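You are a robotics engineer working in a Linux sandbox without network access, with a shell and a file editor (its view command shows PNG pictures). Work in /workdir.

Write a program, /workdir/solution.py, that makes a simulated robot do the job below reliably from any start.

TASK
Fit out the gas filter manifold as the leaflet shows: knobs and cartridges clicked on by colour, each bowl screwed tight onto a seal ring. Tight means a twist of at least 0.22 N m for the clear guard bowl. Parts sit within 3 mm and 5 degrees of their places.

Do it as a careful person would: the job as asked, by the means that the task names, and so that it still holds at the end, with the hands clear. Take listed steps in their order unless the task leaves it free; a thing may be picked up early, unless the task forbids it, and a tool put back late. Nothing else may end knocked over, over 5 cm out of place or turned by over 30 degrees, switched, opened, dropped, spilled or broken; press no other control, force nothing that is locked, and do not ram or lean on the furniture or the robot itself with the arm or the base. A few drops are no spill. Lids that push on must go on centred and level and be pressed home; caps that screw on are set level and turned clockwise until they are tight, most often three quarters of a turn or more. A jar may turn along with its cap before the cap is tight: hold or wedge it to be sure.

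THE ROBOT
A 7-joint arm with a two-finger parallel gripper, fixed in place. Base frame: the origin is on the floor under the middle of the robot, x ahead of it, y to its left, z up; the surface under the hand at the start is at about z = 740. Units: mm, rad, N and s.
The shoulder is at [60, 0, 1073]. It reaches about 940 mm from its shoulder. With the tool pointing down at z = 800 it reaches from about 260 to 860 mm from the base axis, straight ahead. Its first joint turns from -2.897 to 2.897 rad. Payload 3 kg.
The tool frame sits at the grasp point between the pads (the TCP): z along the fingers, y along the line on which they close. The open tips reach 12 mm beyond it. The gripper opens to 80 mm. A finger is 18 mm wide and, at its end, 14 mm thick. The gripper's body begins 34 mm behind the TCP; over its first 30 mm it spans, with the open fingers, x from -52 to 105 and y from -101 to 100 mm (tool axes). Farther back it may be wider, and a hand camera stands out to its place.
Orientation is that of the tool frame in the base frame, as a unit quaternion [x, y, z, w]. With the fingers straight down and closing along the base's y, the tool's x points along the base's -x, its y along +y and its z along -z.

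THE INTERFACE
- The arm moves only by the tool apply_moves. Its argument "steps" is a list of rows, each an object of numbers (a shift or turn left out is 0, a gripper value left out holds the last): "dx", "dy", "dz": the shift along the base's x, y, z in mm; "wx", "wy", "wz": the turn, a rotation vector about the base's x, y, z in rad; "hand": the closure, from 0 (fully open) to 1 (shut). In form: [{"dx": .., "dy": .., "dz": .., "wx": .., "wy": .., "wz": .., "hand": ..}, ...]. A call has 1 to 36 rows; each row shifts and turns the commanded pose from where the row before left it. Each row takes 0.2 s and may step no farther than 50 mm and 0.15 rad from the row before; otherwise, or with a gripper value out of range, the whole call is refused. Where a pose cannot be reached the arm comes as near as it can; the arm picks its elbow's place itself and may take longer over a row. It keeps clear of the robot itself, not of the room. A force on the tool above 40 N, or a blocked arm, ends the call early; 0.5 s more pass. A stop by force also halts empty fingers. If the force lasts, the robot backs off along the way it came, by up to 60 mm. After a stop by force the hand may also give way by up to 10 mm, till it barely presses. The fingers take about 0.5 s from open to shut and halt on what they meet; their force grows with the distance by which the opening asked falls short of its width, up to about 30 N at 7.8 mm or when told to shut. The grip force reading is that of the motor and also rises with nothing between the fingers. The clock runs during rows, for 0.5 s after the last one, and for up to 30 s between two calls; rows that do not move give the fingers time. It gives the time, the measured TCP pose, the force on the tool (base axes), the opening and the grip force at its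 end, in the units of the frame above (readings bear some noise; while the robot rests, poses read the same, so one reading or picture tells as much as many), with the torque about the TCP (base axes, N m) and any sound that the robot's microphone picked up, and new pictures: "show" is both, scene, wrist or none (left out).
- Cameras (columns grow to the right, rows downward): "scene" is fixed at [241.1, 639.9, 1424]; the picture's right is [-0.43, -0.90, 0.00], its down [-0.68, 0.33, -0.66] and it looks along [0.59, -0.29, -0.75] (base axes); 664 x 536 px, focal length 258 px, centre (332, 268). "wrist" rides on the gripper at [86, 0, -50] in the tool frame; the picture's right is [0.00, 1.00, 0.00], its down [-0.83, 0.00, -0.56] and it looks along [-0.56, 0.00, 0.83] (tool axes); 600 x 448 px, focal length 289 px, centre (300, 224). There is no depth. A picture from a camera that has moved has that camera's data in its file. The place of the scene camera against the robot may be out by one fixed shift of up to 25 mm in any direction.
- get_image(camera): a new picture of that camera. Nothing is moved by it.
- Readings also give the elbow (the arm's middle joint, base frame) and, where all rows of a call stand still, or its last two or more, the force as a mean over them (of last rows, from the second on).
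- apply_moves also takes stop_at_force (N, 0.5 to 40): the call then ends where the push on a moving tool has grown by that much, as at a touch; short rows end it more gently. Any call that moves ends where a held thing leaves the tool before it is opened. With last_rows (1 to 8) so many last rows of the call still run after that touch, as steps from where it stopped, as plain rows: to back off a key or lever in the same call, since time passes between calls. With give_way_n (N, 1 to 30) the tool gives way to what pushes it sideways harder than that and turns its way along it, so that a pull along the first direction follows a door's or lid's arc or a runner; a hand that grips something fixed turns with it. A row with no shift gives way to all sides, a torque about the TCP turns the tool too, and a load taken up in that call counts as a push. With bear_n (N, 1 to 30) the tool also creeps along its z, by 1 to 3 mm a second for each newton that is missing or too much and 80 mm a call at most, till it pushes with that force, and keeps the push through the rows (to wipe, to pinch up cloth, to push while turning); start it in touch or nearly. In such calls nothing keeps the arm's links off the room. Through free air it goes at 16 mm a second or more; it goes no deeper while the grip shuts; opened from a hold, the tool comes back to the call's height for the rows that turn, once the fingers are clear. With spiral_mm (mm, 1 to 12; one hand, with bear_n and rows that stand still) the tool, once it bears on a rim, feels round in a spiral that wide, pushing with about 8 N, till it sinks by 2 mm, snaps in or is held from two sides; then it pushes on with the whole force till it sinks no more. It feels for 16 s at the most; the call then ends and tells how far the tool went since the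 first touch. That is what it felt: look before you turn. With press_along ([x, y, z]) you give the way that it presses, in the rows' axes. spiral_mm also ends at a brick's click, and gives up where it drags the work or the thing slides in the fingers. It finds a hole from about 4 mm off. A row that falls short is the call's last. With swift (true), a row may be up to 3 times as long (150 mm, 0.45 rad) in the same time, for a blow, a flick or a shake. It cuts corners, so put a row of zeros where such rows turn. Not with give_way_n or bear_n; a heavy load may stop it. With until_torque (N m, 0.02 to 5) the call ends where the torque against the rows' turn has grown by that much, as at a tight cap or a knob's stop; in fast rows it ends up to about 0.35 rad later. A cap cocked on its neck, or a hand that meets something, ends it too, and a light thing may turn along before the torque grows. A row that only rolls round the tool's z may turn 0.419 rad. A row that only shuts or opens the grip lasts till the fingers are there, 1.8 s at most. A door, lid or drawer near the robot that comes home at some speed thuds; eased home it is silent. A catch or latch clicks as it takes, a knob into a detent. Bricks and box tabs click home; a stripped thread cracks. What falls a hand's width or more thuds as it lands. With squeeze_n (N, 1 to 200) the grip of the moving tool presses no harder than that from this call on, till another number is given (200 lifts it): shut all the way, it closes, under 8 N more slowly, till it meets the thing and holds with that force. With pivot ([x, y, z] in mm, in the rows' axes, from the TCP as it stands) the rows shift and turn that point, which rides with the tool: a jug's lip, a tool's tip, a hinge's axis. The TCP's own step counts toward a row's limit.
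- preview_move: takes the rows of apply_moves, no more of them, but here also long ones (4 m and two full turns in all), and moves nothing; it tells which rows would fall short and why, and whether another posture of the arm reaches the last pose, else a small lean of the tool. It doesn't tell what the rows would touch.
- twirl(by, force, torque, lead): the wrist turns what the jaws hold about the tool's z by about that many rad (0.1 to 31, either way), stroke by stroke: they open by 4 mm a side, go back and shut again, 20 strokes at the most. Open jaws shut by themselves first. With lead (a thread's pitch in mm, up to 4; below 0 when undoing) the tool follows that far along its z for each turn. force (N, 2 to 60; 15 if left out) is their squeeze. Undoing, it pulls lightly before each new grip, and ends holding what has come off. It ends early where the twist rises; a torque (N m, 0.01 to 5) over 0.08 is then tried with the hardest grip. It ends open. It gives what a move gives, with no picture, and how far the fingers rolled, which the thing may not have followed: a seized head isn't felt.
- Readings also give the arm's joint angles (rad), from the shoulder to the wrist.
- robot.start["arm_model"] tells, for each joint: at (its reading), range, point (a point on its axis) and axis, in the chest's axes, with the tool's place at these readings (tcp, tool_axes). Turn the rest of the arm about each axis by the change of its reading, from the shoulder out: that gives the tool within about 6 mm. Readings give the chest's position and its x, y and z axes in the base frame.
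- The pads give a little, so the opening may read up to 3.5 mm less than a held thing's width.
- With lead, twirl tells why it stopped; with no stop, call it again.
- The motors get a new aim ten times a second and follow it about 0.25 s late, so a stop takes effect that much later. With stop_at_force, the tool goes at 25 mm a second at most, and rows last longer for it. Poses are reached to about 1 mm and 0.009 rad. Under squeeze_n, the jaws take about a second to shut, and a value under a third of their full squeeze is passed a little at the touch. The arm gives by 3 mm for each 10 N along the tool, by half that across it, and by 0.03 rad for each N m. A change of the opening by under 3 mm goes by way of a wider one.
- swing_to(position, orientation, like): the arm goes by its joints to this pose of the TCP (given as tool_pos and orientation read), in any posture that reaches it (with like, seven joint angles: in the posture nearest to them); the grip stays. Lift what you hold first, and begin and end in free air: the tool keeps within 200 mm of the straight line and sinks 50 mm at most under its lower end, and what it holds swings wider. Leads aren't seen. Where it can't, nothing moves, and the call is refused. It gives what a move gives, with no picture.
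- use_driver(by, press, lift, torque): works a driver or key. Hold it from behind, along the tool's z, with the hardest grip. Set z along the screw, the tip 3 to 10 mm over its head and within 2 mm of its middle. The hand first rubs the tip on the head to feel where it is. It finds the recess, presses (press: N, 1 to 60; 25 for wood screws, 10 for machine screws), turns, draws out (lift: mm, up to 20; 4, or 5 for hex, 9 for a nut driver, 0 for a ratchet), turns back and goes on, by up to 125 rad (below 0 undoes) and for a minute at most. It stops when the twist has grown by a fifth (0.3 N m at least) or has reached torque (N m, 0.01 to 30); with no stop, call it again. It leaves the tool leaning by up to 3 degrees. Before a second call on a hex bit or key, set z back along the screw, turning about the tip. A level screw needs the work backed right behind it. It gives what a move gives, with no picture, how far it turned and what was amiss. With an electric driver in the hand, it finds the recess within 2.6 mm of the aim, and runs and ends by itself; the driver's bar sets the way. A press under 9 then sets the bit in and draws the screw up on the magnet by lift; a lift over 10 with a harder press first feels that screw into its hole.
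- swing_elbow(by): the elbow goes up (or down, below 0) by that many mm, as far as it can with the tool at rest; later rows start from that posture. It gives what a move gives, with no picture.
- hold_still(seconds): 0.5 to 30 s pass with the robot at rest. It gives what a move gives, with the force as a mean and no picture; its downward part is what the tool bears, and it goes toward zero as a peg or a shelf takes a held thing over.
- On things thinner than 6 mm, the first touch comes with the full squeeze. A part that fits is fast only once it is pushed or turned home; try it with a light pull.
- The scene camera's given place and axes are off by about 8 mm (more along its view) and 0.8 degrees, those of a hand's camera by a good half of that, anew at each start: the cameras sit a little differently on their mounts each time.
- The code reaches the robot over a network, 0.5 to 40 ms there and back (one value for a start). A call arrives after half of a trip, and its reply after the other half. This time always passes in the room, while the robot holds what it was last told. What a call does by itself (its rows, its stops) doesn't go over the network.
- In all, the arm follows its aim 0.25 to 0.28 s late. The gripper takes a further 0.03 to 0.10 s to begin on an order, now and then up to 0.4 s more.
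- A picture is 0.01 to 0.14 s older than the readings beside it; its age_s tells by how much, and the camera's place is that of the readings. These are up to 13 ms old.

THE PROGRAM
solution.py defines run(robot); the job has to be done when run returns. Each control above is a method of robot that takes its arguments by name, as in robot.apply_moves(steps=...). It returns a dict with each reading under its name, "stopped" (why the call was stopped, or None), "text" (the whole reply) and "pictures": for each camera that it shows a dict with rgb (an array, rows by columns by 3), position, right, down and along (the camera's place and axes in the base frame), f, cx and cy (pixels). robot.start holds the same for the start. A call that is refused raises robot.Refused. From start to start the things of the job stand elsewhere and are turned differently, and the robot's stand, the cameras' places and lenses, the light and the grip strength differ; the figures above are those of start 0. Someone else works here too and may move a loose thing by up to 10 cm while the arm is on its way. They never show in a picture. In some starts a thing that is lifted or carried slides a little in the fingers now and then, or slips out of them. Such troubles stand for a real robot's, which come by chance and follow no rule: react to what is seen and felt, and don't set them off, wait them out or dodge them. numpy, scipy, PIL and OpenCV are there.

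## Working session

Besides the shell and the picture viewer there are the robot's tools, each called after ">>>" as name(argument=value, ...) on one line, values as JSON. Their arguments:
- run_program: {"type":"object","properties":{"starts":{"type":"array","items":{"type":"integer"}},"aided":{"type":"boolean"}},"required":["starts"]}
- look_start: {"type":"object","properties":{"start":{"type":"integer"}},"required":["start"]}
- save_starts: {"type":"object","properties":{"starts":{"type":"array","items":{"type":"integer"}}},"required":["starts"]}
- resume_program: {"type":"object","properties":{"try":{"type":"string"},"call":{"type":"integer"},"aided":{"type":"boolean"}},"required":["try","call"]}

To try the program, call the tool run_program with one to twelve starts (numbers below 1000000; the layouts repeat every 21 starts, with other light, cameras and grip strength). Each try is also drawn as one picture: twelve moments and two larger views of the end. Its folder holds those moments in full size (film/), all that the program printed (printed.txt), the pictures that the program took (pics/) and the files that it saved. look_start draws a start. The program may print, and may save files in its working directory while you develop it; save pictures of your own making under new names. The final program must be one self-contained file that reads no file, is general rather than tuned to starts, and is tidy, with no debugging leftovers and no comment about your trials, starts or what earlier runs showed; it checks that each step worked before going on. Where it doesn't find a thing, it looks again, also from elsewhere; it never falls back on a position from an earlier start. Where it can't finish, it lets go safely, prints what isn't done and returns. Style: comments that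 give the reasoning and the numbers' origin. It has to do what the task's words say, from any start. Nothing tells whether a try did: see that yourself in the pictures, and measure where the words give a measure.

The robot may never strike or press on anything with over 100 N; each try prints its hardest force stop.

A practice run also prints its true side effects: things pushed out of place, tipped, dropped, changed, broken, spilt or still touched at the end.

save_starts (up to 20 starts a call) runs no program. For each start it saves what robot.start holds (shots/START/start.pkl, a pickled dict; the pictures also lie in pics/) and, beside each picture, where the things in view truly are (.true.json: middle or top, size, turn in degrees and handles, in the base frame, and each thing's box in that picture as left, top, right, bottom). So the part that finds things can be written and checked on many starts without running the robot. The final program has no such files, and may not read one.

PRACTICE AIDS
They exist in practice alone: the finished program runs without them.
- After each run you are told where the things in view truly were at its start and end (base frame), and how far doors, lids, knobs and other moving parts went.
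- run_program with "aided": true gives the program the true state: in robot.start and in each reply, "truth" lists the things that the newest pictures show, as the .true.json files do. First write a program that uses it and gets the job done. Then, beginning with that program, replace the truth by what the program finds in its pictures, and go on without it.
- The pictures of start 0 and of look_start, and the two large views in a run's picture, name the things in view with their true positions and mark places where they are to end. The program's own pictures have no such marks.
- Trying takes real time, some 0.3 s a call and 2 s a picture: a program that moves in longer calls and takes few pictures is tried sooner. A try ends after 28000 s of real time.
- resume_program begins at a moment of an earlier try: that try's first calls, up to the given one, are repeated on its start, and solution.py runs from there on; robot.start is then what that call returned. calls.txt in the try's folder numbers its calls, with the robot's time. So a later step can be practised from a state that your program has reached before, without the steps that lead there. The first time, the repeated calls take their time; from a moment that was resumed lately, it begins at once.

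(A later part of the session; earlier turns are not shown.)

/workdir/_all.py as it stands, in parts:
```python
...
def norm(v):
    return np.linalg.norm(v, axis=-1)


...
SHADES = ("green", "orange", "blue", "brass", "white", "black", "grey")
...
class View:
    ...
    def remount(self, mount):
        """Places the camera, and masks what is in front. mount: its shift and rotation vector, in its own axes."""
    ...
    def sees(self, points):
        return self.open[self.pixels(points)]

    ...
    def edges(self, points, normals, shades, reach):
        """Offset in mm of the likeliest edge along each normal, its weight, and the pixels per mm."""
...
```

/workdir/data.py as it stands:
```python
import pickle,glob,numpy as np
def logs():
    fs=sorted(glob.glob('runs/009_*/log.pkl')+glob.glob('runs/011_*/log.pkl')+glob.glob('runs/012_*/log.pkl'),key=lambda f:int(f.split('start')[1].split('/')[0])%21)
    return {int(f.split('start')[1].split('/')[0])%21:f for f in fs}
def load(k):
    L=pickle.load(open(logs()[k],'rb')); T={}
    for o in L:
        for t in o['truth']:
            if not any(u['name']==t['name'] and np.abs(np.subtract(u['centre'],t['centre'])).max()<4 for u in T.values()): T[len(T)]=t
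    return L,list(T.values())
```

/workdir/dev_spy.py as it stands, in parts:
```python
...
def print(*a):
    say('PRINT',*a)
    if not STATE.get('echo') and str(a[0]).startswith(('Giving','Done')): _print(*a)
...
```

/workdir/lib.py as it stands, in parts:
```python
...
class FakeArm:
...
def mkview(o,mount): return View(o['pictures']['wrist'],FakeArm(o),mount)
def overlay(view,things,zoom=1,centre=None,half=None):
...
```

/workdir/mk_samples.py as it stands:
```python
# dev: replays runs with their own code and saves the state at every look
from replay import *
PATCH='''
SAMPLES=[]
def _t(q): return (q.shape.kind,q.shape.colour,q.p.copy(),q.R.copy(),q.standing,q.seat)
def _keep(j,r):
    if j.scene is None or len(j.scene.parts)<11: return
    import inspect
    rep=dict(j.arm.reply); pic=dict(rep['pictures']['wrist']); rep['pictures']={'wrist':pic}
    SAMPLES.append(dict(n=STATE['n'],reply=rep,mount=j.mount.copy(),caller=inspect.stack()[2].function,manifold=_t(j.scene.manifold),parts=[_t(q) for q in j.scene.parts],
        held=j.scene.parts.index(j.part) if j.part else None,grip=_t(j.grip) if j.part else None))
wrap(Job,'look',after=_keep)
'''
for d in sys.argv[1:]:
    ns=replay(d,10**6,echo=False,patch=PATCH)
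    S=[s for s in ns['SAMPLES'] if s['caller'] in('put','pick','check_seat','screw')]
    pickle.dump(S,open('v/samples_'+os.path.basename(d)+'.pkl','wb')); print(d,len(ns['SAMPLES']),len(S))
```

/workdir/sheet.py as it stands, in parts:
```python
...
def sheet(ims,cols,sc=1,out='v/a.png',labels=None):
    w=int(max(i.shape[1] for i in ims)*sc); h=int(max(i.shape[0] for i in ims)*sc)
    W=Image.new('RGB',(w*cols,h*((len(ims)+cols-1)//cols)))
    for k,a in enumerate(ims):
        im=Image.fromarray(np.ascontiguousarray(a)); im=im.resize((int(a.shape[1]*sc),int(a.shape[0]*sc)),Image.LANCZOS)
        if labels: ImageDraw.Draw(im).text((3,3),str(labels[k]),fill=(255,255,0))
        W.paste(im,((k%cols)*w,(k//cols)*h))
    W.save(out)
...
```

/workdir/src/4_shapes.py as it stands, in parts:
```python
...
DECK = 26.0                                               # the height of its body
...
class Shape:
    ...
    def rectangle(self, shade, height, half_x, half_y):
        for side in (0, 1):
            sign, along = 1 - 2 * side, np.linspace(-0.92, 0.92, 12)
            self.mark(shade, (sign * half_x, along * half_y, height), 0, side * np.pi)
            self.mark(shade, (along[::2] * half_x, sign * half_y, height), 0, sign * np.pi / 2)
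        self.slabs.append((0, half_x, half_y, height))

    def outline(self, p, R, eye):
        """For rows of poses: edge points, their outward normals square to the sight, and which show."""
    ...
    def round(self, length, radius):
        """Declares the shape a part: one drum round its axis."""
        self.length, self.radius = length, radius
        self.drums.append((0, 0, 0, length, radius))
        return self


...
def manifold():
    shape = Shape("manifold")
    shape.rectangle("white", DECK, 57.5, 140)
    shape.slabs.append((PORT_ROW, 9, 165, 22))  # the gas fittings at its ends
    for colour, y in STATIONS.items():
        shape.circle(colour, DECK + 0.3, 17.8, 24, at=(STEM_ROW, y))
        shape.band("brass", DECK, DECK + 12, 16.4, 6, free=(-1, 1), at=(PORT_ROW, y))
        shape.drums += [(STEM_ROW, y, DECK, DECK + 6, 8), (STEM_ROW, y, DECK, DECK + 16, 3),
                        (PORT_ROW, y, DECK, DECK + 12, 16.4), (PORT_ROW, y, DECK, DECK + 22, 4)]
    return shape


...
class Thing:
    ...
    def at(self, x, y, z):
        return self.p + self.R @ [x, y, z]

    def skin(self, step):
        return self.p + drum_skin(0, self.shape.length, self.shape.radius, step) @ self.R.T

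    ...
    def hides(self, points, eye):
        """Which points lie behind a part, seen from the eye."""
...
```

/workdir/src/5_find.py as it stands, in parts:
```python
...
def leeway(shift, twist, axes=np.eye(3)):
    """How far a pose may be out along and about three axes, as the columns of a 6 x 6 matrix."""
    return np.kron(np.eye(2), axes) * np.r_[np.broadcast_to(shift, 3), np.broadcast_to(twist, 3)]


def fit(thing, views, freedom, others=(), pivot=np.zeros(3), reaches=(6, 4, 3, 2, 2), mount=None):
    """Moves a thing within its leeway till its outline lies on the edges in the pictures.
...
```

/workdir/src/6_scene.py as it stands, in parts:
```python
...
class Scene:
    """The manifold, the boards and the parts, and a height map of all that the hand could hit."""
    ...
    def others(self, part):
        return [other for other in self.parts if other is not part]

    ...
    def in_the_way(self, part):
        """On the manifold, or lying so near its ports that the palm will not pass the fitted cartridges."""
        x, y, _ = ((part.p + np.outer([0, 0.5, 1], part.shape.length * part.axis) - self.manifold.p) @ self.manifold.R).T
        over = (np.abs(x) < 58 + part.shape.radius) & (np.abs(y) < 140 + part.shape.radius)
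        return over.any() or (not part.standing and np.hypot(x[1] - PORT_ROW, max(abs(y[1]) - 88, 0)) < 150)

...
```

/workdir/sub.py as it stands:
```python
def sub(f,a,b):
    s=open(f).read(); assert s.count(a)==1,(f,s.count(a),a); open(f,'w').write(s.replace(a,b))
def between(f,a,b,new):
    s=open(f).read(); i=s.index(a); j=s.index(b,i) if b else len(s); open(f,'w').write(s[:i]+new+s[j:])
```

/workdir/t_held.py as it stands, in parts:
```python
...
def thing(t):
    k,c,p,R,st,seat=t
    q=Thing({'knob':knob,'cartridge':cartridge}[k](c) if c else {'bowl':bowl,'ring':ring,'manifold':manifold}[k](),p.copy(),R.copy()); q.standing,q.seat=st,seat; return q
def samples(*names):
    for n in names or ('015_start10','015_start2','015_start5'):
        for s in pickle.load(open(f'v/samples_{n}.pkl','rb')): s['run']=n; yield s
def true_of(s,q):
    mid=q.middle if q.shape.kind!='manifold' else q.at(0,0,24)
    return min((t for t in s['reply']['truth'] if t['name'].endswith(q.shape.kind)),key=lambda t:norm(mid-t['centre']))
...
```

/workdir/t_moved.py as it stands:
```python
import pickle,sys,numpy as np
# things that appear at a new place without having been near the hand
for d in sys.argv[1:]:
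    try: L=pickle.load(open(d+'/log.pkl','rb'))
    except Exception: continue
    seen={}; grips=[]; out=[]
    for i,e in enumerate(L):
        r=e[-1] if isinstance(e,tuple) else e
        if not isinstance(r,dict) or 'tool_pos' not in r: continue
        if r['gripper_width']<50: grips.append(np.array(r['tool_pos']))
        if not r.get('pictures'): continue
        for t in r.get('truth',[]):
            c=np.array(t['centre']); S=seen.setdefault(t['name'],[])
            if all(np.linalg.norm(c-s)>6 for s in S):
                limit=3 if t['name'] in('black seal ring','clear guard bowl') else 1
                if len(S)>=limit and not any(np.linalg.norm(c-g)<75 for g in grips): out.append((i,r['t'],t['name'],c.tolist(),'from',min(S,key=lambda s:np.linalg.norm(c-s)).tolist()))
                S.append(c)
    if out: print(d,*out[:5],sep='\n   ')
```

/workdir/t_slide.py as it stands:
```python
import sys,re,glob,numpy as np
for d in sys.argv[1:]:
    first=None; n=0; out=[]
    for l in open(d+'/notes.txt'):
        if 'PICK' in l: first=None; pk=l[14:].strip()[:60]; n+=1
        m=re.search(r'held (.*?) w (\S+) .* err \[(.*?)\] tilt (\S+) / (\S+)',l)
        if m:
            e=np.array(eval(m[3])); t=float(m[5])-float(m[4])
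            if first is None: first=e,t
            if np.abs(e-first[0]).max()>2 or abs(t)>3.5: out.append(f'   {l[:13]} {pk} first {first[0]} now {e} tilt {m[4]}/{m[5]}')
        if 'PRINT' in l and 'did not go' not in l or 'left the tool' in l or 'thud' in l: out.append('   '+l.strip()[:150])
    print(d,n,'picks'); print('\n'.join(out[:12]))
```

```bash
cd /workdir; grep -h "END real" runs/018_*/notes.txt | tr '\n' ' '; echo; awk '/PICK ring/{f=1} f' runs/018_start9/notes.txt | cut -c1-170 | head -40; echo ======; grep -v "like\|manifold moved\|swing" runs/018_start3/notes.txt | cut -c1-170 | head -40
```

```text
[ 546   1190] END real 1737.94 [ 446    991] END real 1527.01 [ 423    998] END real 1497.61 [ 761   1519] END real 2209.55 [ 659    938] END real 1394.36 [ 835   1712] END real 2446.06 [ 528   1182] END real 1803.71 [ 503    792] END real 1158.50 
[ 157    293] PICK ring [-80.0, 245.0, 20.0] slant -15 [-0.5, 0.0, 13.1] R654 out0.1 sd-0.3 roll1.8
[ 162    301]   like ring 0.95 err [-0.5, -0.3, 0.0] tilt 0.00 / 0
[ 164    307]   like ring 0.92 err [-0.5, -0.5, 0.0] tilt 0.00 / 0
[ 169    314]  gripped w 42.10 grip [-0.8, -0.0, 12.4]
[ 169    314] GOAL seat [25.0, -88.0, 28.0] 0
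[ 173    322]   held ring w 40.80 slide -0.00 err [0.7, -0.2, -0.7] tilt 0.10 / 2
[ 173    322]   manifold moved [0.5, 0.2, 0.0] share [76.0, 76.0] err [-0.2, 0.8, 0.0]
[ 175    327]   held ring w 40.80 slide -0.00 err [0.8, 0.5, -0.6] tilt 0.10 / 2
[ 175    327]   manifold moved [-0.0, -0.1, 0.0] share [65.0, 65.0] err [-0.2, 0.7, 0.0]
[ 177    330]   insert miss [-0.4, 0.2, 0.1]
[ 181    340] stop apply_moves stopped in row 6: the force on the tool changed by as much as was aske [-0.1, 0.1, 0.9] z 780.20
[ 181    340]   above 2.00
[ 184    344]   manifold moved [0.0, -0.0, 0.0] share [70.0, 70.0] err [-0.2, 0.6, 0.0]
[ 184    344] HUNT [25.0, -88.0, 28.0] ['ring']
[ 189    350] swing
[ 200    362]   like green cartridge 0.76 err [-0.4, 0.1, 0.5] tilt 0.00 / 0
[ 200    362]  found ring [10.0, 207.0, 9.0] False err [89.1, -111.9, -11.4] tilt 30.10 / 0 missing 0
[ 200    362] PRINT Trying again: the ring does not sit right.
[ 200    362] HUNT [10.0, 207.0, 9.0] ['ring']
[ 213    381] swing
[ 215    383]   like ring 0.86 err [-0.7, -0.1, 0.0] tilt 0.00 / 0
[ 215    383]   like ring 0.82 err [-0.6, -0.0, 0.0] tilt 0.00 / 0
[ 215    383]   like bowl 0.77 err [0.0, 1.0, 0.5] tilt 0.00 / 0
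[ 215    383]   like bowl 0.67 err [0.2, 0.5, 0.5] tilt 0.00 / 0
[ 228    397]   like ring 0.92 err [-0.7, -0.1, 0.0] tilt 0.00 / 0
[ 228    397]   like ring 0.93 err [-0.6, -0.0, 0.0] tilt 0.00 / 0
[ 228    397]   like bowl 0.83 err [0.0, 1.0, 0.5] tilt 0.00 / 0
[ 228    397]   like bowl 0.68 err [0.2, 0.5, 0.5] tilt 0.00 / 0
[ 240    410]   like bowl 0.78 err [0.0, 1.0, 0.5] tilt 0.00 / 0
[ 240    410]   like bowl 0.67 err [0.2, 0.5, 0.5] tilt 0.00 / 0
[ 240    410]  found ring [-80.0, 318.0, 20.0] True err [-0.8, -1.2, 0.0] tilt 0.00 / 0 missing 0
[ 240    410] PICK ring [-80.0, 318.0, 20.0] slant -15 [-0.5, 0.0, 13.1] R709 out-0.1 sd-0.2 roll1.0
[ 244    418]   like ring 0.40 err [-0.7, -0.6, 0.0] tilt 0.00 / 0
[ 247    424]   like ring 0.24 err [-1.0, 0.0, 0.0] tilt 0.00 / 0
[ 247    424] HUNT [-81.0, 319.0, 20.0] ['ring']
[ 260    442]   like ring 0.91 err [-0.7, -0.1, 0.0] tilt 0.00 / 0
[ 260    442]   like ring 0.93 err [-0.6, -0.0, 0.0] tilt 0.00 / 0
[ 260    442]   like bowl 0.68 err [1.7, 1.3, 0.5] tilt 0.00 / 0
[ 260    442]   like bowl 0.63 err [0.0, 1.0, 0.5] tilt 0.00 / 0
[ 260    442]   like bowl 0.65 err [0.2, 0.5, 0.5] tilt 0.00 / 0
======
[  17     19] calibration shares [91.0, 85.0, 90.0, 91.0, 85.0]
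[  45     54] SURVEY 12 mount [5.3, 3.8, 3.6] [1.5, -2.3, 15.1] ['orange knob:29', 'bowl:91']
[  45     54] PICK blue knob [-69.0, -288.0, 18.0] slant -15 [-3.1, 0.0, 18.1] R445 out0.0 sd-0.3 roll1.6
[  55    103]  gripped w 23.70 grip [-3.3, 0.0, 19.0]
[  55    103] GOAL seat [-36.0, 88.0, 40.0] 0
[  59    108]   held blue knob w 23.20 slide -0.00 err [-0.5, -0.5, -0.8] tilt 0.20 / 0
[  61    114]   held blue knob w 23.20 slide 0.00 err [0.1, 0.0, -0.9] tilt 0.20 / 0
[  63    116]   insert miss [0.3, 0.3, 0.2]
[  64    122] heard snap
[  64    122] stop apply_moves stopped in row 23: the force on the tool changed by as much as was ask [-0.8, 0.2, 0.0] z 790.70
[  64    122]   above -0.50
[  67    125] SEATED blue knob share 0.53 dz -0.24 err [0.1, 0.0, -0.5] tilt 0.00 / 0
[  67    125] PICK green knob [-34.0, -452.0, 8.0] slant 0 [0.0, 0.0, 15.0] R541 out0.0 sd0.0 roll2.1
[  78    146]  gripped w 23.40 grip [-0.3, -0.0, 15.6]
[  78    146] GOAL seat [-36.0, -88.0, 40.0] 0
[  82    152]   held green knob w 23.40 slide -0.00 err [0.4, 0.4, 1.3] tilt 0.40 / 1
[  85    159]   held green knob w 23.40 slide -0.00 err [0.5, -0.2, 1.4] tilt 0.40 / 0
[  91    165]   insert miss [-0.7, -0.2, -0.3]
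[  92    169] heard snap
[  92    169] stop apply_moves stopped in row 19: the force on the tool changed by as much as was ask [-1.8, -1.9, -0.6] z 789.10
[  92    169]   above 1.50
[  95    173] SEATED green knob share 0.68 dz 0.19 err [0.8, 1.1, -0.5] tilt 0.00 / 0
[  95    173] HUNT [-131.0, -249.0, 14.0] ['orange knob']
[ 108    189]  found orange knob [-132.0, -251.0, 14.0] False err [0.2, -0.0, -0.3] tilt 30.30 / 31 missing 0
[ 108    189] PICK orange knob [-132.0, -251.0, 14.0] slant -45 [-8.5, 0.0, 15.0] R376 out-0.2 sd-0.1 roll0.2
[ 119    222]  gripped w 23.50 grip [-7.9, 0.0, 15.6]
[ 119    222] GOAL stand [-154.0, 107.0, 8.0] 0
[ 122    226] heard thud
[ 122    226] stop apply_moves stopped in row 4: the held thing left the tool; the commanded pose is  [-1.1, 1.1, 0.3] z 921.50
[ 122    226] PRINT Trying again: the arm was stopped on its way (stopped in row 4: the held thing left the tool; the commanded pose is now the measured one).
[ 123    227] HUNT [-115.0, -200.0, 172.0] ['orange knob']
[ 125    231] heard thud, thud
[ 135    243]  found orange knob [-40.0, -10.0, 34.0] False err [354.5, 242.4, 761.6] tilt 122.50 / 90 missing 0
[ 135    243] PRINT Trying again: the orange knob is not in the fingers.
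[ 135    243] HUNT [-40.0, -10.0, 34.0] ['orange knob']
[ 163    281]  found orange knob [-41.0, -3.0, 30.0] False err [352.9, 249.3, 758.3] tilt 34.10 / 90 missing 0
[ 163    281] HUNT [-41.0, -3.0, 30.0] ['orange knob']
[ 188    314]  found orange knob [-42.0, -3.0, 31.0] False err [352.5, 249.7, 759.0] tilt 31.00 / 90 missing 0
[ 188    314] HUNT [-42.0, -3.0, 31.0] ['orange knob']
[ 219    352]  found orange knob [-42.0, -5.0, 30.0] False err [352.5, 247.5, 758.4] tilt 132.90 / 90 missing 0
```

View /workdir/runs/018_start9/film.png

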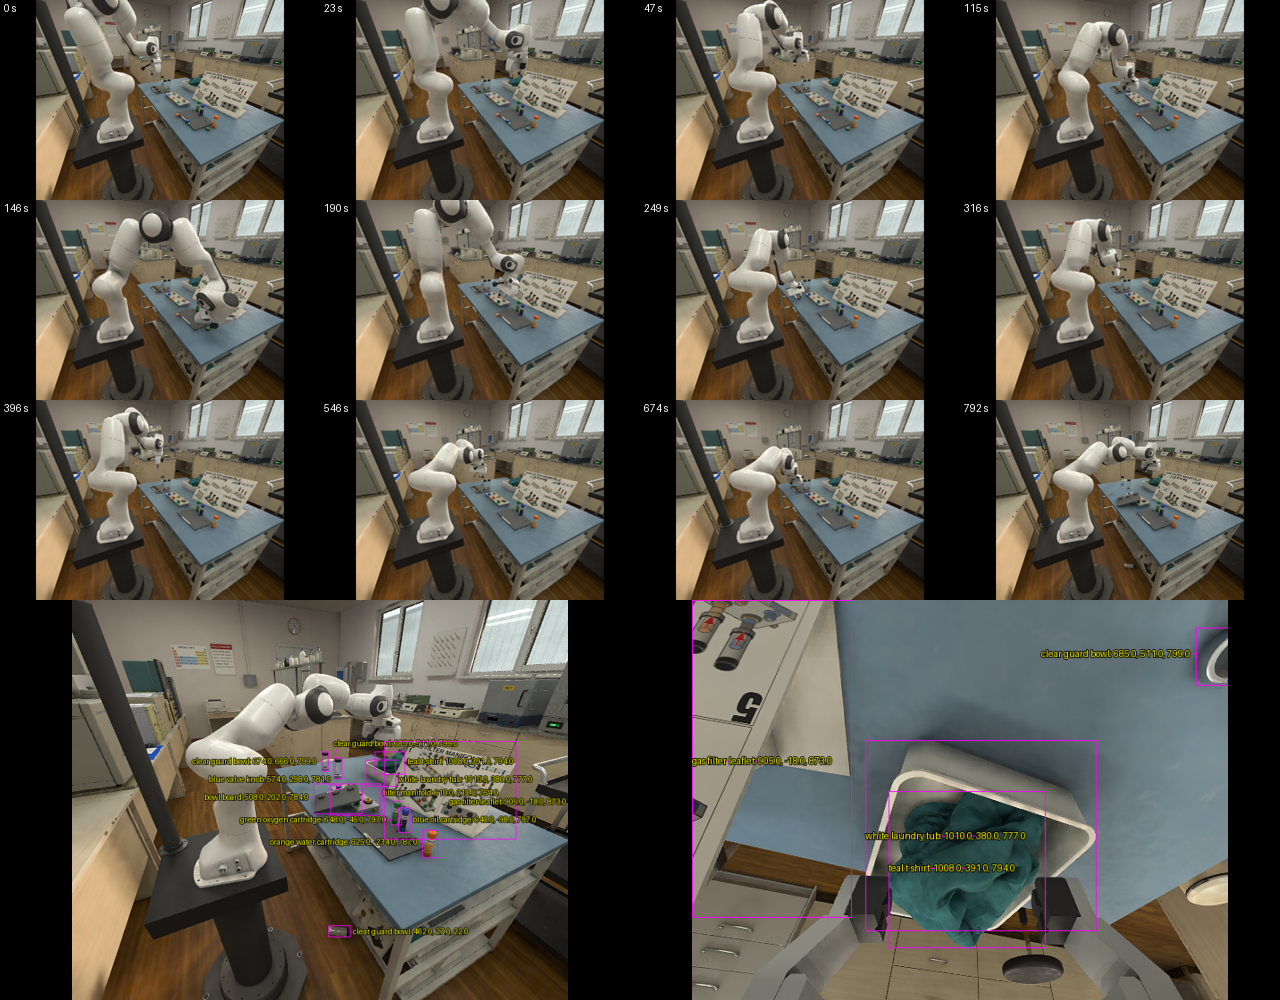

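```bash
cd /workdir && python3 t_moved.py runs/018_start{0,8,14,16,19,5}; for k in 0 8 14 16 19 5; do echo "== $k"; grep "PRINT\|thud\|FEEL\|crack\|short\|REFUSED" runs/018_start$k/notes.txt | cut -c1-140; done; python3 t_slide.py runs/018_* | grep -v PRINT | grep -v "stop\|thud" | cut -c1-170 | head -30; grep -h "SEATED ring" runs/018_*/notes.txt | cut -c14-80
```

```text
runs/018_start5
   (493, 836.5, 'green oxygen cartridge', [295.0, 391.0, 753.0], 'from', [236.0, 411.0, 787.0])
== 0
[ 154    277] FEEL
[ 545   1188] PRINT Done: all knobs, rings, cartridges and bowls are fitted.
== 8
[ 500   1057] PRINT Trying again: the hand touched something on its way down.
[ 527   1180] PRINT Done: all knobs, rings, cartridges and bowls are fitted.
== 14
[ 445    989] PRINT Done: all knobs, rings, cartridges and bowls are fitted.
== 16
[ 170    295] PRINT Trying again: the ring does not sit right.
[ 422    996] PRINT Done: all knobs, rings, cartridges and bowls are fitted.
== 19
[ 169    278] PRINT Trying again: the manifold was not where it had been.
[ 212    343] PRINT Trying again: the manifold was not where it had been.
[ 352    550] PRINT Trying again: the ring did not go onto its seat.
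[ 760   1517] PRINT Done: all knobs, rings, cartridges and bowls are fitted.
== 5
[ 135    230] FEEL
[ 244    419] PRINT Trying again: the ring did not go onto its seat.
[ 436    749] PRINT Trying again: the arm was stopped on its way (stopped in row 6: the held thing left the tool; the commanded pose is now 
[ 450    767] PRINT Trying again: the green cartridge is not in the fingers.
[ 489    832] heard thud
[ 489    832] PRINT Trying again: the arm was stopped on its way (stopped in row 4: the held thing left the tool; the commanded pose is now 
[ 502    847] PRINT Trying again: the green cartridge is not in the fingers.
[ 735   1444] PRINT Trying again: the arm was stopped on its way (stopped in row 5: the held thing left the tool; the commanded pose is now 
[ 748   1459] PRINT Trying again: the bowl is not in the fingers.
[ 834   1710] PRINT Done: all knobs, rings, cartridges and bowls are fitted.
runs/018_start0 16 picks
runs/018_start14 13 picks
runs/018_start16 13 picks
   [ 401    874] PICK bowl [105.0, 349.0, 59.0] slant -30 [-54.0, 0.0, 95.5]  first [ 0.8  1.8 -0.5] now [ 0.3  1.6 -7. ] tilt 0.20/0
runs/018_start19 19 picks
   [ 146    248] PICK ring [-85.0, 385.0, 20.0] slant 0 [0.0, 0.0, 13.2] R763 first [-0.7 -0.8 -3.6] now [-0.7 -0.8 -3.6] tilt 0.30/8
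   [ 149    254] PICK ring [-85.0, 385.0, 20.0] slant 0 [0.0, 0.0, 13.2] R763 first [-0.7 -0.8 -3.6] now [-0.1 -0.5  0.4] tilt 0.30/8
   [ 150    256] PICK ring [-85.0, 385.0, 20.0] slant 0 [0.0, 0.0, 13.2] R763 first [-0.7 -0.8 -3.6] now [-0.1 -0.5  0.4] tilt 0.30/8
   [ 154    260] PICK ring [-85.0, 385.0, 20.0] slant 0 [0.0, 0.0, 13.2] R763 first [-0.7 -0.8 -3.6] now [-0.5 -0.6 -0.2] tilt 2.80/9
   [ 157    264] PICK ring [-85.0, 385.0, 20.0] slant 0 [0.0, 0.0, 13.2] R763 first [-0.7 -0.8 -3.6] now [0.6 0.2 0.6] tilt 2.60/8
   [ 160    266] PICK ring [-85.0, 385.0, 20.0] slant 0 [0.0, 0.0, 13.2] R763 first [-0.7 -0.8 -3.6] now [-0.  -0.1  0.3] tilt 22.90/24
   [ 166    275] PICK ring [-85.0, 385.0, 20.0] slant 0 [0.0, 0.0, 13.2] R763 first [-0.7 -0.8 -3.6] now [-0.7  0.4  0.1] tilt 22.50/24
   [ 169    278] PICK ring [-85.0, 385.0, 20.0] slant 0 [0.0, 0.0, 13.2] R763 first [-0.7 -0.8 -3.6] now [-0.4 -0.4  0.5] tilt 2.30/9
   [ 172    282] PICK ring [-85.0, 385.0, 20.0] slant 0 [0.0, 0.0, 13.2] R763 first [-0.7 -0.8 -3.6] now [ 0.  -0.   0.2] tilt 0.20/8
   [ 174    289] PICK ring [-85.0, 385.0, 20.0] slant 0 [0.0, 0.0, 13.2] R763 first [-0.7 -0.8 -3.6] now [ 0.  -0.7  0.8] tilt 0.20/8
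   [ 193    317] PICK ring [-152.0, 74.0, 2.0] slant 0 [0.0, 0.0, 13.2] R500  first [ 0.9  0.3 -2.7] now [ 0.9  0.3 -2.7] tilt 0.20/4
runs/018_start3 5 picks
runs/018_start5 25 picks
   [ 156    263] PICK ring [-101.0, 220.0, 20.0] slant 0 [0.0, 0.0, 10.3] R59 first [ 0.4  1.  -2.5] now [ 0.4  1.  -2.5] tilt 0.20/4
   [ 159    270] PICK ring [-101.0, 220.0, 20.0] slant 0 [0.0, 0.0, 10.3] R59 first [ 0.4  1.  -2.5] now [ 0.9  0.5 -2.8] tilt 0.20/4
   [ 225    379] PICK ring [-102.0, 367.0, 20.0] slant 0 [0.0, 0.0, 10.3] R69 first [ 0.   0.6 -3.3] now [-0.1  1.  -0.9] tilt 0.00/1
   [ 270    460] PICK ring [-149.0, 86.0, 2.0] slant 0 [0.0, 0.0, 13.2] R481  first [ 0.3  1.3 -2.7] now [ 0.3  1.3 -2.7] tilt 0.10/4
   [ 273    467] PICK ring [-149.0, 86.0, 2.0] slant 0 [0.0, 0.0, 13.2] R481  first [ 0.3  1.3 -2.7] now [ 0.7  0.7 -2.8] tilt 0.10/4
runs/018_start8 16 picks
runs/018_start9 10 picks
   [ 129    238] PICK orange knob [-136.0, -234.0, 14.0] slant -45 [-8.5, 0.0 first [-0.1  0.1  0.3] now [-0.1  0.1  0.3] tilt 0.30/5
   [ 131    245] PICK orange knob [-136.0, -234.0, 14.0] slant -45 [-8.5, 0.0 first [-0.1  0.1  0.3] now [0.3 0.5 0.9] tilt 0.30/5
 SEATED ring share 0.48 dz -0.31 err [-0.4, 0.0, 0.0] tilt 0.00 / 0
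 SEATED ring share 0.57 dz -0.38 err [0.5, -0.0, 0.0] tilt 0.00 / 0
 SEATED ring share 0.52 dz -0.45 err [-0.3, 0.2, 0.0] tilt 0.00 / 0
 SEATED ring share 0.57 dz -0.42 err [-0.2, 0.9, 0.0] tilt 0.00 / 0
 SEATED ring share 0.52 dz 0.40 err [-0.5, -0.3, 0.0] tilt 0.00 / 0
 SEATED ring share 0.45 dz 0.29 err [0.1, -0.3, 0.0] tilt 0.00 / 0
 SEATED ring share 0.59 dz 2.21 err [0.4, -0.2, 0.0] tilt 0.00 / 0
 SEATED ring share 0.52 dz 1.56 err [-0.2, -0.5, 0.0] tilt 0.00 / 0
 SEATED ring share 0.45 dz 0.07 err [-0.4, -0.5, 0.0] tilt 0.00 / 0
 SEATED ring share 0.45 dz -0.02 err [-0.4, 2.1, 0.0] tilt 0.00 / 0
 SEATED ring share 0.45 dz 1.29 err [-1.1, 0.4, 0.0] tilt 0.00 / 0
 SEATED ring share 0.48 dz 0.50 err [-0.1, 0.6, 0.0] tilt 0.00 / 0
 SEATED ring share 0.52 dz 0.64 err [-0.2, 0.3, 0.0] tilt 0.00 / 0
 SEATED ring share 0.48 dz 0.53 err [-0.2, 1.0, 0.0] tilt 0.00 / 0
 SEATED ring share 0.52 dz 2.92 err [0.4, -0.2, 0.0] tilt 0.00 / 0
 SEATED ring share 0.57 dz 1.77 err [0.3, -0.1, 0.0] tilt 0.00 / 0
 SEATED ring share 0.55 dz 1.85 err [-0.2, 0.5, 0.0] tilt 0.00 / 0
 SEATED ring share 0.61 dz -0.07 err [1.0, -0.4, 0.0] tilt 0.00 / 0
 SEATED ring share 0.64 dz 2.91 err [0.5, 0.6, 0.0] tilt 0.00 / 0
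 SEATED ring share 0.48 dz 1.20 err [0.1, 0.8, 0.0] tilt 0.00 / 0
```

```bash
cd /workdir && sed -i "s/if s\['caller'\] in('put','pick','check_seat','screw')/if s['caller'] in('put','approach','check_seat','screw')/" mk_samples.py && (python3 mk_samples.py runs/018_start{9,16,0,14} & python3 mk_samples.py runs/018_start{19,5,8}; wait); cat sheet.py | head -20; for r in "19 140 215" "19 335 372" "5 222 262" "5 128 140" "8 486 503"; do set -- $r; echo "== $r"; awk -v a=$2 -v b=$3 '{n=substr($0,2,4)+0} n>=a&&n<=b' runs/018_start$1/notes.txt | grep -v "  like\|swing" | sed 's/apply_moves stopped in//; s/the force on the tool changed by as much as was ask[e]*//' | cut -c1-130; done
```

```text
runs/018_start9 113 40
runs/018_start16 70 66
runs/018_start0 94 78
runs/018_start14 65 65
runs/018_start19 149 95
runs/018_start5 148 109
runs/018_start8 92 78
import sys
from data import *
from PIL import Image, ImageDraw
def sheet(ims,cols,sc=1,out='v/a.png',labels=None):
    w=int(max(i.shape[1] for i in ims)*sc); h=int(max(i.shape[0] for i in ims)*sc)
    W=Image.new('RGB',(w*cols,h*((len(ims)+cols-1)//cols)))
    for k,a in enumerate(ims):
        im=Image.fromarray(np.ascontiguousarray(a)); im=im.resize((int(a.shape[1]*sc),int(a.shape[0]*sc)),Image.LANCZOS)
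        if labels: ImageDraw.Draw(im).text((3,3),str(labels[k]),fill=(255,255,0))
        W.paste(im,((k%cols)*w,(k//cols)*h))
    W.save(out)
if __name__=='__main__':
    ims=[];lab=[]
    for k in map(int,sys.argv[1].split(',')):
        L,T=load(k)
        for i in map(int,sys.argv[2].split(',')): ims.append(L[i]['pictures']['wrist']['rgb'][::-1,::-1]); lab.append((k,i))
    sheet(ims,int(sys.argv[3]),float(sys.argv[4]),labels=lab)
== 19 140 215
[ 142    242]  gripped w 41.60 grip [0.3, 0.0, 13.1]
[ 142    242] GOAL seat [25.0, -88.0, 28.0] 0
[ 146    248]   held ring w 41.60 slide 4.00 err [-0.7, -0.8, -3.6] tilt 0.30 / 8
[ 146    248]   manifold moved [-0.4, 1.1, 0.0] share [74.0, 75.0] err [-0.9, 1.3, 0.0]
[ 149    254]   held ring w 41.60 slide 0.00 err [-0.1, -0.5, 0.4] tilt 0.30 / 8
[ 150    256]   held ring w 41.60 slide 0.00 err [-0.1, -0.5, 0.4] tilt 0.30 / 8
[ 154    260]   held ring w 41.60 slide 0.00 err [-0.5, -0.6, -0.2] tilt 2.80 / 9
[ 157    264]   held ring w 41.60 slide 0.00 err [0.6, 0.2, 0.6] tilt 2.60 / 8
[ 160    266]   held ring w 41.60 slide 0.00 err [-0.0, -0.1, 0.3] tilt 22.90 / 24
[ 166    275]   held ring w 41.60 slide 0.00 err [-0.7, 0.4, 0.1] tilt 22.50 / 24
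[ 169    278]   held ring w 41.60 slide 0.00 err [-0.4, -0.4, 0.5] tilt 2.30 / 9
[ 169    278] calibration shares [89.0, 92.0, 84.0, 87.0, 87.0]
[ 169    278] PRINT Trying again: the manifold was not where it had been.
[ 169    278] GOAL stand [-152.0, 74.0, 2.0] 0
[ 172    282]   held ring w 41.60 slide 0.00 err [0.0, -0.0, 0.2] tilt 0.20 / 8
[ 174    289]   held ring w 41.60 slide 0.00 err [0.0, -0.7, 0.8] tilt 0.20 / 8
[ 175    292] stop  row 10:  [-1.0, 0.6, 0.4] z 752.50
[ 177    294] PICK ring [-152.0, 74.0, 2.0] slant 0 [0.0, 0.0, 13.2] R500 out0.0 sd0.0 roll-0.1
[ 189    312]  gripped w 41.90 grip [0.3, 0.0, 12.4]
[ 189    312] GOAL seat [25.0, -88.0, 28.0] 0
[ 193    317]   held ring w 41.90 slide 2.00 err [0.9, 0.3, -2.7] tilt 0.20 / 4
[ 193    317]   manifold moved [-0.6, 1.1, 0.0] share [67.0, 67.0] err [-0.9, 1.5, 0.0]
[ 195    323]   held ring w 41.90 slide 0.00 err [0.5, 0.3, -0.1] tilt 0.20 / 4
[ 196    324]   held ring w 41.90 slide 0.00 err [0.5, 0.3, -0.1] tilt 0.20 / 4
[ 200    329]   held ring w 41.90 slide -0.00 err [0.3, 0.1, -0.8] tilt 2.50 / 4
[ 203    333]   held ring w 41.90 slide -0.00 err [-1.0, 0.6, -0.6] tilt 2.60 / 4
[ 206    335]   held ring w 41.90 slide 0.00 err [-0.5, 0.0, -1.2] tilt 22.40 / 23
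[ 209    340]   held ring w 41.90 slide 0.00 err [-0.1, 0.1, -0.6] tilt 22.60 / 23
[ 212    343]   held ring w 41.90 slide -0.00 err [0.4, -0.1, -0.2] tilt 2.50 / 4
[ 212    343] calibration shares [89.0, 86.0, 85.0, 84.0, 87.0]
[ 212    343] PRINT Trying again: the manifold was not where it had been.
[ 212    343] GOAL seat [25.0, -88.0, 28.0] 0
[ 215    347]   held ring w 41.90 slide -0.00 err [-0.0, 1.0, -1.0] tilt 0.30 / 4
[ 215    347]   manifold moved [-0.7, 1.5, 0.0] share [68.0, 69.0] err [-1.0, 2.1, 0.0]
== 19 335 372
[ 335    508]   held ring w 41.70 slide 2.50 err [0.1, -0.0, -2.5] tilt 0.10 / 6
[ 335    508]   manifold moved [-0.5, -0.3, 0.0] share [75.0, 74.0] err [-0.9, 1.2, 0.0]
[ 337    514]   held ring w 41.70 slide -0.00 err [0.1, -0.1, 0.2] tilt 0.10 / 6
[ 337    514]   manifold moved [0.3, -0.3, 0.0] share [58.0, 59.0] err [-0.6, 1.0, 0.0]
[ 339    517]   insert miss [-0.3, -0.1, 0.1]
[ 343    526] stop  row 5:  [-0.7, -1.5, 0.2] z 780.20
[ 343    526]   above 4.60
[ 347    537] stop  row 5:  [-0.4, -0.6, 0.9] z 780.20
[ 347    537]   above 4.60
[ 351    548] stop  row 5:  [0.2, -0.7, 1.7] z 780.30
[ 351    548]   above 4.70
[ 352    550] PRINT Trying again: the ring did not go onto its seat.
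[ 352    550] GOAL stand [-151.0, -72.0, 2.0] 0
[ 359    561]   held ring w 41.70 slide -0.00 err [-0.7, 0.3, 0.3] tilt 0.20 / 11
[ 361    569]   held ring w 41.70 slide -0.00 err [-0.7, -0.1, 0.5] tilt 0.20 / 11
[ 362    571] stop  row 9:  [-1.0, -0.3, 0.5] z 754.20
[ 364    574] PICK ring [-152.0, -72.0, 2.0] slant 0 [0.0, 0.0, 13.2] R435 out0.0 sd0.0 roll-0.0
== 5 222 262
[ 222    372]   held ring w 40.80 slide 2.50 err [0.0, 0.6, -3.3] tilt 0.50 / 1
[ 222    372]   manifold moved [-0.0, -0.3, 0.0] share [74.0, 75.0] err [0.1, 0.9, 0.0]
[ 225    379]   held ring w 40.80 slide 0.00 err [-0.1, 1.0, -0.9] tilt 0.00 / 1
[ 225    379]   manifold moved [0.1, 0.0, 0.0] share [38.0, 38.0] err [0.2, 0.9, 0.0]
[ 231    385]   insert miss [-0.5, -0.1, 0.6]
[ 235    396] stop  row 6:  [-0.5, -0.4, 0.7] z 778.20
[ 235    396]   above 4.30
[ 239    406] stop  row 4:  [-0.3, -1.3, 1.9] z 778.50
[ 239    406]   above 4.60
[ 243    417] stop  row 7:  [1.0, -0.2, 0.6] z 778.20
[ 243    417]   above 4.30
[ 244    419] PRINT Trying again: the ring did not go onto its seat.
[ 244    419] GOAL stand [-151.0, 86.0, 2.0] 0
[ 248    423]   held ring w 40.60 slide 0.00 err [-0.2, 0.5, -1.4] tilt 0.10 / 0
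[ 251    432]   held ring w 40.60 slide 0.00 err [0.5, 1.4, -1.9] tilt 0.10 / 0
[ 252    434] stop  row 9:  [0.7, -0.7, 1.0] z 752.10
[ 254    437] PICK ring [-149.0, 86.0, 2.0] slant 0 [0.0, 0.0, 13.2] R481 out0.0 sd0.0 roll0.0
== 5 128 140
[ 130    223]   held green knob w 23.50 slide 2.00 err [0.8, 0.8, -0.7] tilt 0.20 / 0
[ 130    223]   manifold moved [0.2, 0.1, 0.0] share [54.0, 54.0] err [0.5, 2.0, 0.0]
[ 134    227]   insert miss [0.1, -0.4, 0.1]
[ 135    230] stop  row 9:  [0.3, 0.3, 0.6] z 796.00
[ 135    230]   above 10.60
[ 135    230] FEEL
[ 136    232] heard snap
[ 136    232] stop  row 1: it sank and bears again, or is held from two sides;  [-1.0, 0.2, -0.3] z 787.00
[ 139    236]   manifold moved [0.1, -0.3, 0.0] share [66.0, 66.0] err [0.6, 1.7, 0.0]
[ 139    236] SEATED green knob share 0.68 dz 0.21 err [0.8, 1.5, -0.5] tilt 0.00 / 0
[ 139    236] PICK ring [-101.0, 220.0, 20.0] slant 0 [0.0, 0.0, 10.3] R597 out0.0 sd0.0 roll0.1
== 8 486 503
[ 486   1040] stop  row 7:  [-0.2, -0.5, -0.7] z 982.70
[ 487   1041] HUNT [26.0, 87.0, 263.0] []
[ 491   1046]   held bowl w 40.60 slide 0.00 err [0.8, -0.4, -0.5] tilt 14.80 / 15
[ 494   1050]   held bowl w 40.60 slide -0.00 err [0.4, 0.3, 0.3] tilt 6.00 / 6
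[ 497   1053]   held bowl w 40.60 slide 0.00 err [0.7, 0.1, -0.6] tilt 37.80 / 38
[ 500   1057]   held bowl w 40.60 slide -0.00 err [-0.0, 0.5, -0.4] tilt 14.90 / 15
[ 500   1057]  found green cartridge [25.0, -88.0, 85.0] True err [3.6, -4.8, -0.5] tilt 0.00 / 1 missing 0
[ 500   1057] PRINT Trying again: the hand touched something on its way down.
[ 500   1057] GOAL seat [25.0, 88.0, 89.0] 0
[ 503   1061]   held bowl w 40.60 slide -0.00 err [-0.0, 0.4, 0.1] tilt 0.20 / 0
[ 503   1061]   manifold moved [-0.2, -0.2, 0.0] share [61.0, 61.0] err [3.6, -4.2, 0.0]
```

```bash
cd /workdir && sed -n 20,30p lib.py; awk '{n=substr($0,2,4)+0} n>=440&&n<=486' runs/018_start8/notes.txt | grep "manifold\|PICK\|SEAT" | cut -c1-130; cat > t_v.py <<'E'
from t_held import *
def setup(s,mask=True):
    v=mkview(s['reply'],s['mount']); M=thing(s['manifold']); S=Scene(M,None); S.parts=[thing(t) for t in s['parts']]
    held=S.parts[s['held']] if s['held'] is not None else None
    if held and mask: v.in_front.append(held.skin(8)); v.remount(s['mount'])
    return v,S,held
def pick(run,n): return min(samples(run),key=lambda s:abs(s['n']-n))
if __name__=='__main__':
    ims=[];lab=[]
    for a in sys.argv[1:]:
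        r,n=a.split(':'); s=pick(r,int(n)); v,S,h=setup(s); ims.append(overlay(v,[S.manifold]+[q for q in S.parts if q.seat and q.shape.kind=='ring'])[::-1,::-1]); lab.append((r,s['n'],s['caller']))
    sheet(ims,2,1,labels=lab)
E
python3 t_v.py 018_start8:484 018_start19:149 018_start9:184 018_start8:503
```

```text
        for u in view.project(P[0][S[0]]):
            u=(u-[x0,y0]+.5)*zoom-.5
            if abs(u).max()<5000: cv2.circle(im,tuple(np.int32(np.round(u*16))),int(16*(0.7 if zoom<2 else 1.3)),(255,255,0) if t.shape.kind!='manifold' else (255,0,255),-1,cv2.LINE_AA,4)
    return im[::-1,::-1]
[ 440    883]   manifold moved [0.8, -0.1, 0.0] share [74.0, 73.0] err [0.4, 0.1, 0.0]
[ 440    883] SEATED bowl share 0.42 dz -2.42 err [0.4, 0.4, 0.5] tilt 0.00 / 0
[ 440    883] PICK bowl [6.0, 381.0, 69.0] slant 0 [0.0, 0.0, 110.0] R784 out0.0 sd0.0 roll0.0
[ 453    906]   manifold moved [-0.6, 0.2, 0.0] share [78.0, 78.0] err [-0.3, 0.3, 0.0]
[ 455    912]   manifold moved [0.2, -0.2, 0.0] share [77.0, 77.0] err [-0.0, 0.1, 0.0]
[ 469   1013]   manifold moved [0.5, 0.2, 0.0] share [84.0, 84.0] err [0.5, 0.3, 0.0]
[ 469   1013] SEATED bowl share 0.39 dz -2.37 err [-0.3, -0.3, 0.5] tilt 0.00 / 0
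[ 469   1013] PICK bowl [85.0, 318.0, 59.0] slant 15 [28.0, 0.0, 106.3] R806 out0.3 sd-0.0 roll-0.1
[ 483   1036]   manifold moved [3.3, -4.4, 0.0] share [67.0, 71.0] err [3.8, -4.0, 0.0]
```

View /workdir/v/a.png

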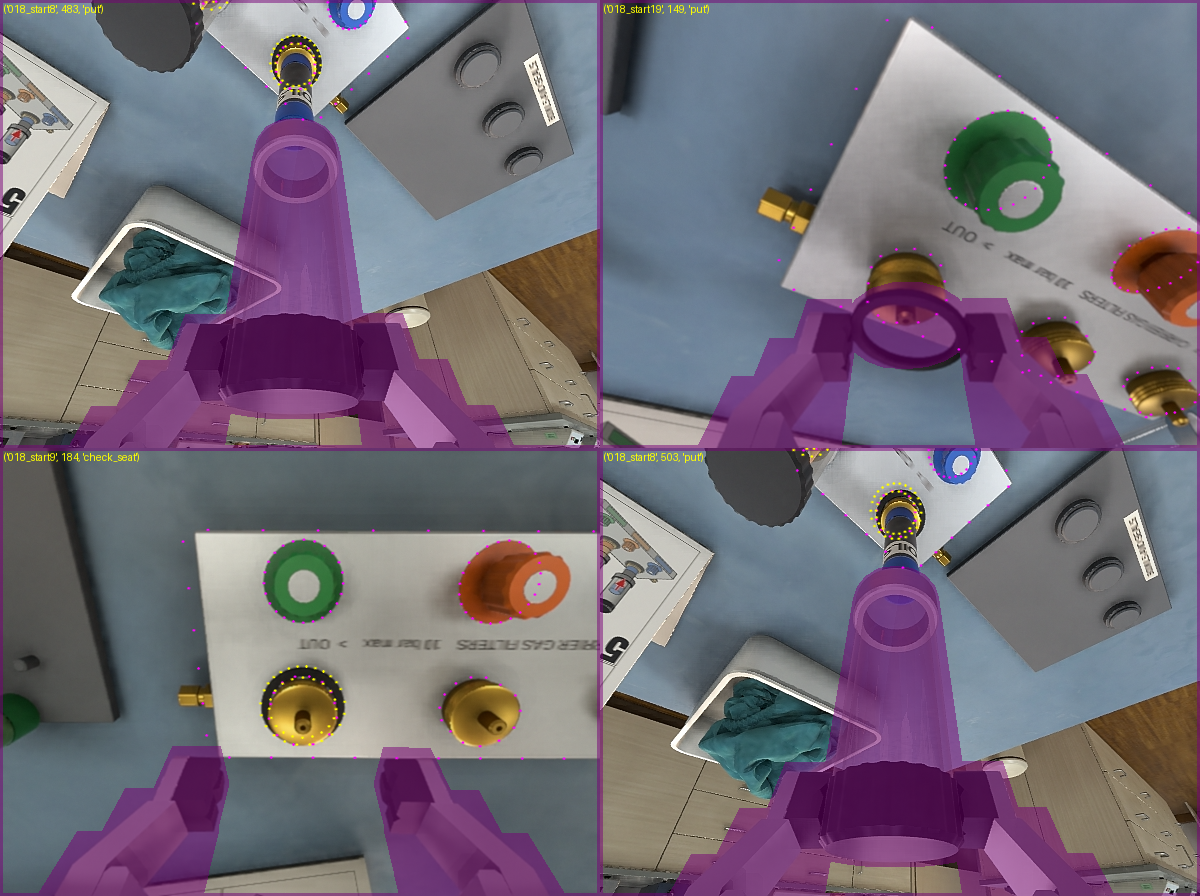

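```bash
cd /workdir && python3 - <<'E'
from sub import *
sub('src/4_shapes.py','shape.rectangle("white", DECK, 57.5, 140)','shape.rectangle("white", DECK, 57.5, 135)')
sub('src/6_scene.py','(np.abs(y) < 140 + part','(np.abs(y) < 135 + part')
E
cat > t_dim.py <<'E'
from t_v import *
import collections
acc=collections.defaultdict(list); errs=collections.defaultdict(list)
for run in ['018_start%d'%k for k in (0,5,8,9,14,16,19)]:
  for s in samples(run):
    if s['caller'] not in('put','check_seat','screw'): continue
    v,S,h=setup(s); M=S.manifold
    if norm((M.p-FakeArm(s['reply']).p)[:2])>150: continue
    sh=fit(M,[v],leeway([3,3,0],[0,0,.02]),S.others(h),reaches=(10,7,5,3,2,2))[0]
    errs[run].append([*(M.at(0,0,24)-true_of(s,M)['centre'])[:2],sh])
    P,N,shown=(a[0] for a in M.shape.outline(M.p[None],M.R[None],v.eye)); shown&=v.sees(P)
    for o in S.others(h): shown&=~o.hides(P,v.eye)
    off,w,sc=v.edges(P,N,M.shape.shades,4)
    for m,o,ok,p in zip(M.shape.marks,off,shown&(w>.3),(P-M.p)@M.R):
        if not ok: continue
        sh=SHADES[int(m[-1])]
        key=(sh,round(m[4],1)) if sh=='white' else (sh,'top' if m[2]>35 else 'low','x+' if p[0]-m[0]>8 else 'x-' if p[0]-m[0]<-8 else 'y+' if p[1]>m[1] else 'y-') if sh=='brass' else ('disc','x+' if p[0]-m[0]>8 else 'x-' if p[0]-m[0]<-8 else ('y+' if p[1]>m[1] else 'y-')+str(int(m[1])))
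        acc[key].append(o)
for k,v in sorted(acc.items(),key=str): print(k,len(v),np.percentile(v,[25,50,75]))
for r,e in errs.items(): e=np.array(e); print(r,len(e),'mean',e.mean(0),'std',e.std(0),'maxdev',np.abs(e-e.mean(0)).max(0)[:2],'min share',e[:,2].min().round(2))
E
python3 t_dim.py; cat > t_like.py <<'E'
import re,glob,collections,numpy as np
acc=collections.defaultdict(list)
for f in glob.glob('runs/01[58]_*/notes.txt'):
    for l in open(f):
        m=re.search(r'like (?:\w+ )?(ring|knob|bowl|cartridge) (\S+) err \[(.*?)\]',l)
        if m: acc[m[1],bool(np.abs(eval(m[3])).max()<3)].append(float(m[2]))
for k,v in sorted(acc.items()): print(k,len(v),np.sort(v)[:12] if k[1] else np.sort(v)[::-1][:12],np.median(v))
E
python3 t_like.py
```

```text
('brass', 'low', 'x+') 320 [-0.95 -0.09  0.13]
('brass', 'low', 'x-') 1306 [-1.12 -0.94 -0.72]
('brass', 'low', 'y+') 326 [-0.83 -0.21  0.12]
('brass', 'low', 'y-') 531 [-1.07 -0.81 -0.01]
('brass', 'top', 'x+') 1207 [-0.3  -0.01  0.22]
('brass', 'top', 'x-') 236 [-0.1   0.11  0.31]
('brass', 'top', 'y+') 480 [-0.24  0.06  0.28]
('brass', 'top', 'y-') 289 [-0.12  0.09  0.3 ]
('disc', 'x+') 3542 [-0.12 -0.    0.1 ]
('disc', 'x-') 4156 [-0.02  0.07  0.18]
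('disc', 'y+-88') 451 [-0.24 -0.1   0.01]
('disc', 'y+0') 338 [-0.11 -0.01  0.09]
('disc', 'y+88') 135 [0.11 0.25 0.53]
('disc', 'y--88') 304 [0.15 0.26 0.39]
('disc', 'y-0') 521 [-0.07  0.03  0.12]
('disc', 'y-88') 625 [-0.31 -0.17 -0.05]
('white', np.float64(-1.6)) 732 [-0.59 -0.33 -0.09]
('white', np.float64(0.0)) 1696 [-0.37 -0.19 -0.05]
('white', np.float64(1.6)) 970 [-0.37 -0.16  0.04]
('white', np.float64(3.1)) 1992 [-0.75 -0.49 -0.23]
018_start0 38 mean [-0.36 -0.07  0.84] std [0.35 0.24 0.08] maxdev [0.87 0.61] min share 0.62
018_start5 42 mean [0.13 1.23 0.75] std [0.37 0.5  0.21] maxdev [1.08 1.22] min share 0.0
018_start8 40 mean [ 0.3  -0.25  0.79] std [0.38 0.4  0.15] maxdev [0.92 1.21] min share 0.0
018_start9 19 mean [-0.44  0.63  0.77] std [0.35 0.18 0.16] maxdev [0.7  0.38] min share 0.12
018_start14 37 mean [-0.43  0.12  0.85] std [0.38 0.57 0.1 ] maxdev [0.96 1.9 ] min share 0.48
018_start16 40 mean [-0.09 -0.33  0.81] std [0.4  0.22 0.11] maxdev [1.07 0.46] min share 0.5
018_start19 43 mean [-0.86  1.    0.81] std [0.66 0.76 0.15] maxdev [1.66 1.93] min share 0.4
('bowl', True) 119 [0.46 0.47 0.54 0.55 0.57 0.59 0.59 0.6  0.61 0.62 0.62 0.63] 0.8
('cartridge', False) 17 [0.77 0.77 0.77 0.77 0.76 0.76 0.76 0.76 0.76 0.76 0.76 0.76] 0.76
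('cartridge', True) 80 [0.34 0.62 0.64 0.66 0.69 0.7  0.7  0.71 0.71 0.71 0.71 0.72] 0.77
('knob', False) 3 [0.42 0.39 0.12] 0.39
('knob', True) 74 [0.77 0.77 0.77 0.88 0.93 0.94 0.96 0.97 0.98 0.98 0.98 0.98] 1.0
('ring', False) 1 [0.19] 0.19
('ring', True) 100 [0.24 0.4  0.56 0.58 0.61 0.61 0.64 0.7  0.78 0.79 0.8  0.8 ] 0.91
```

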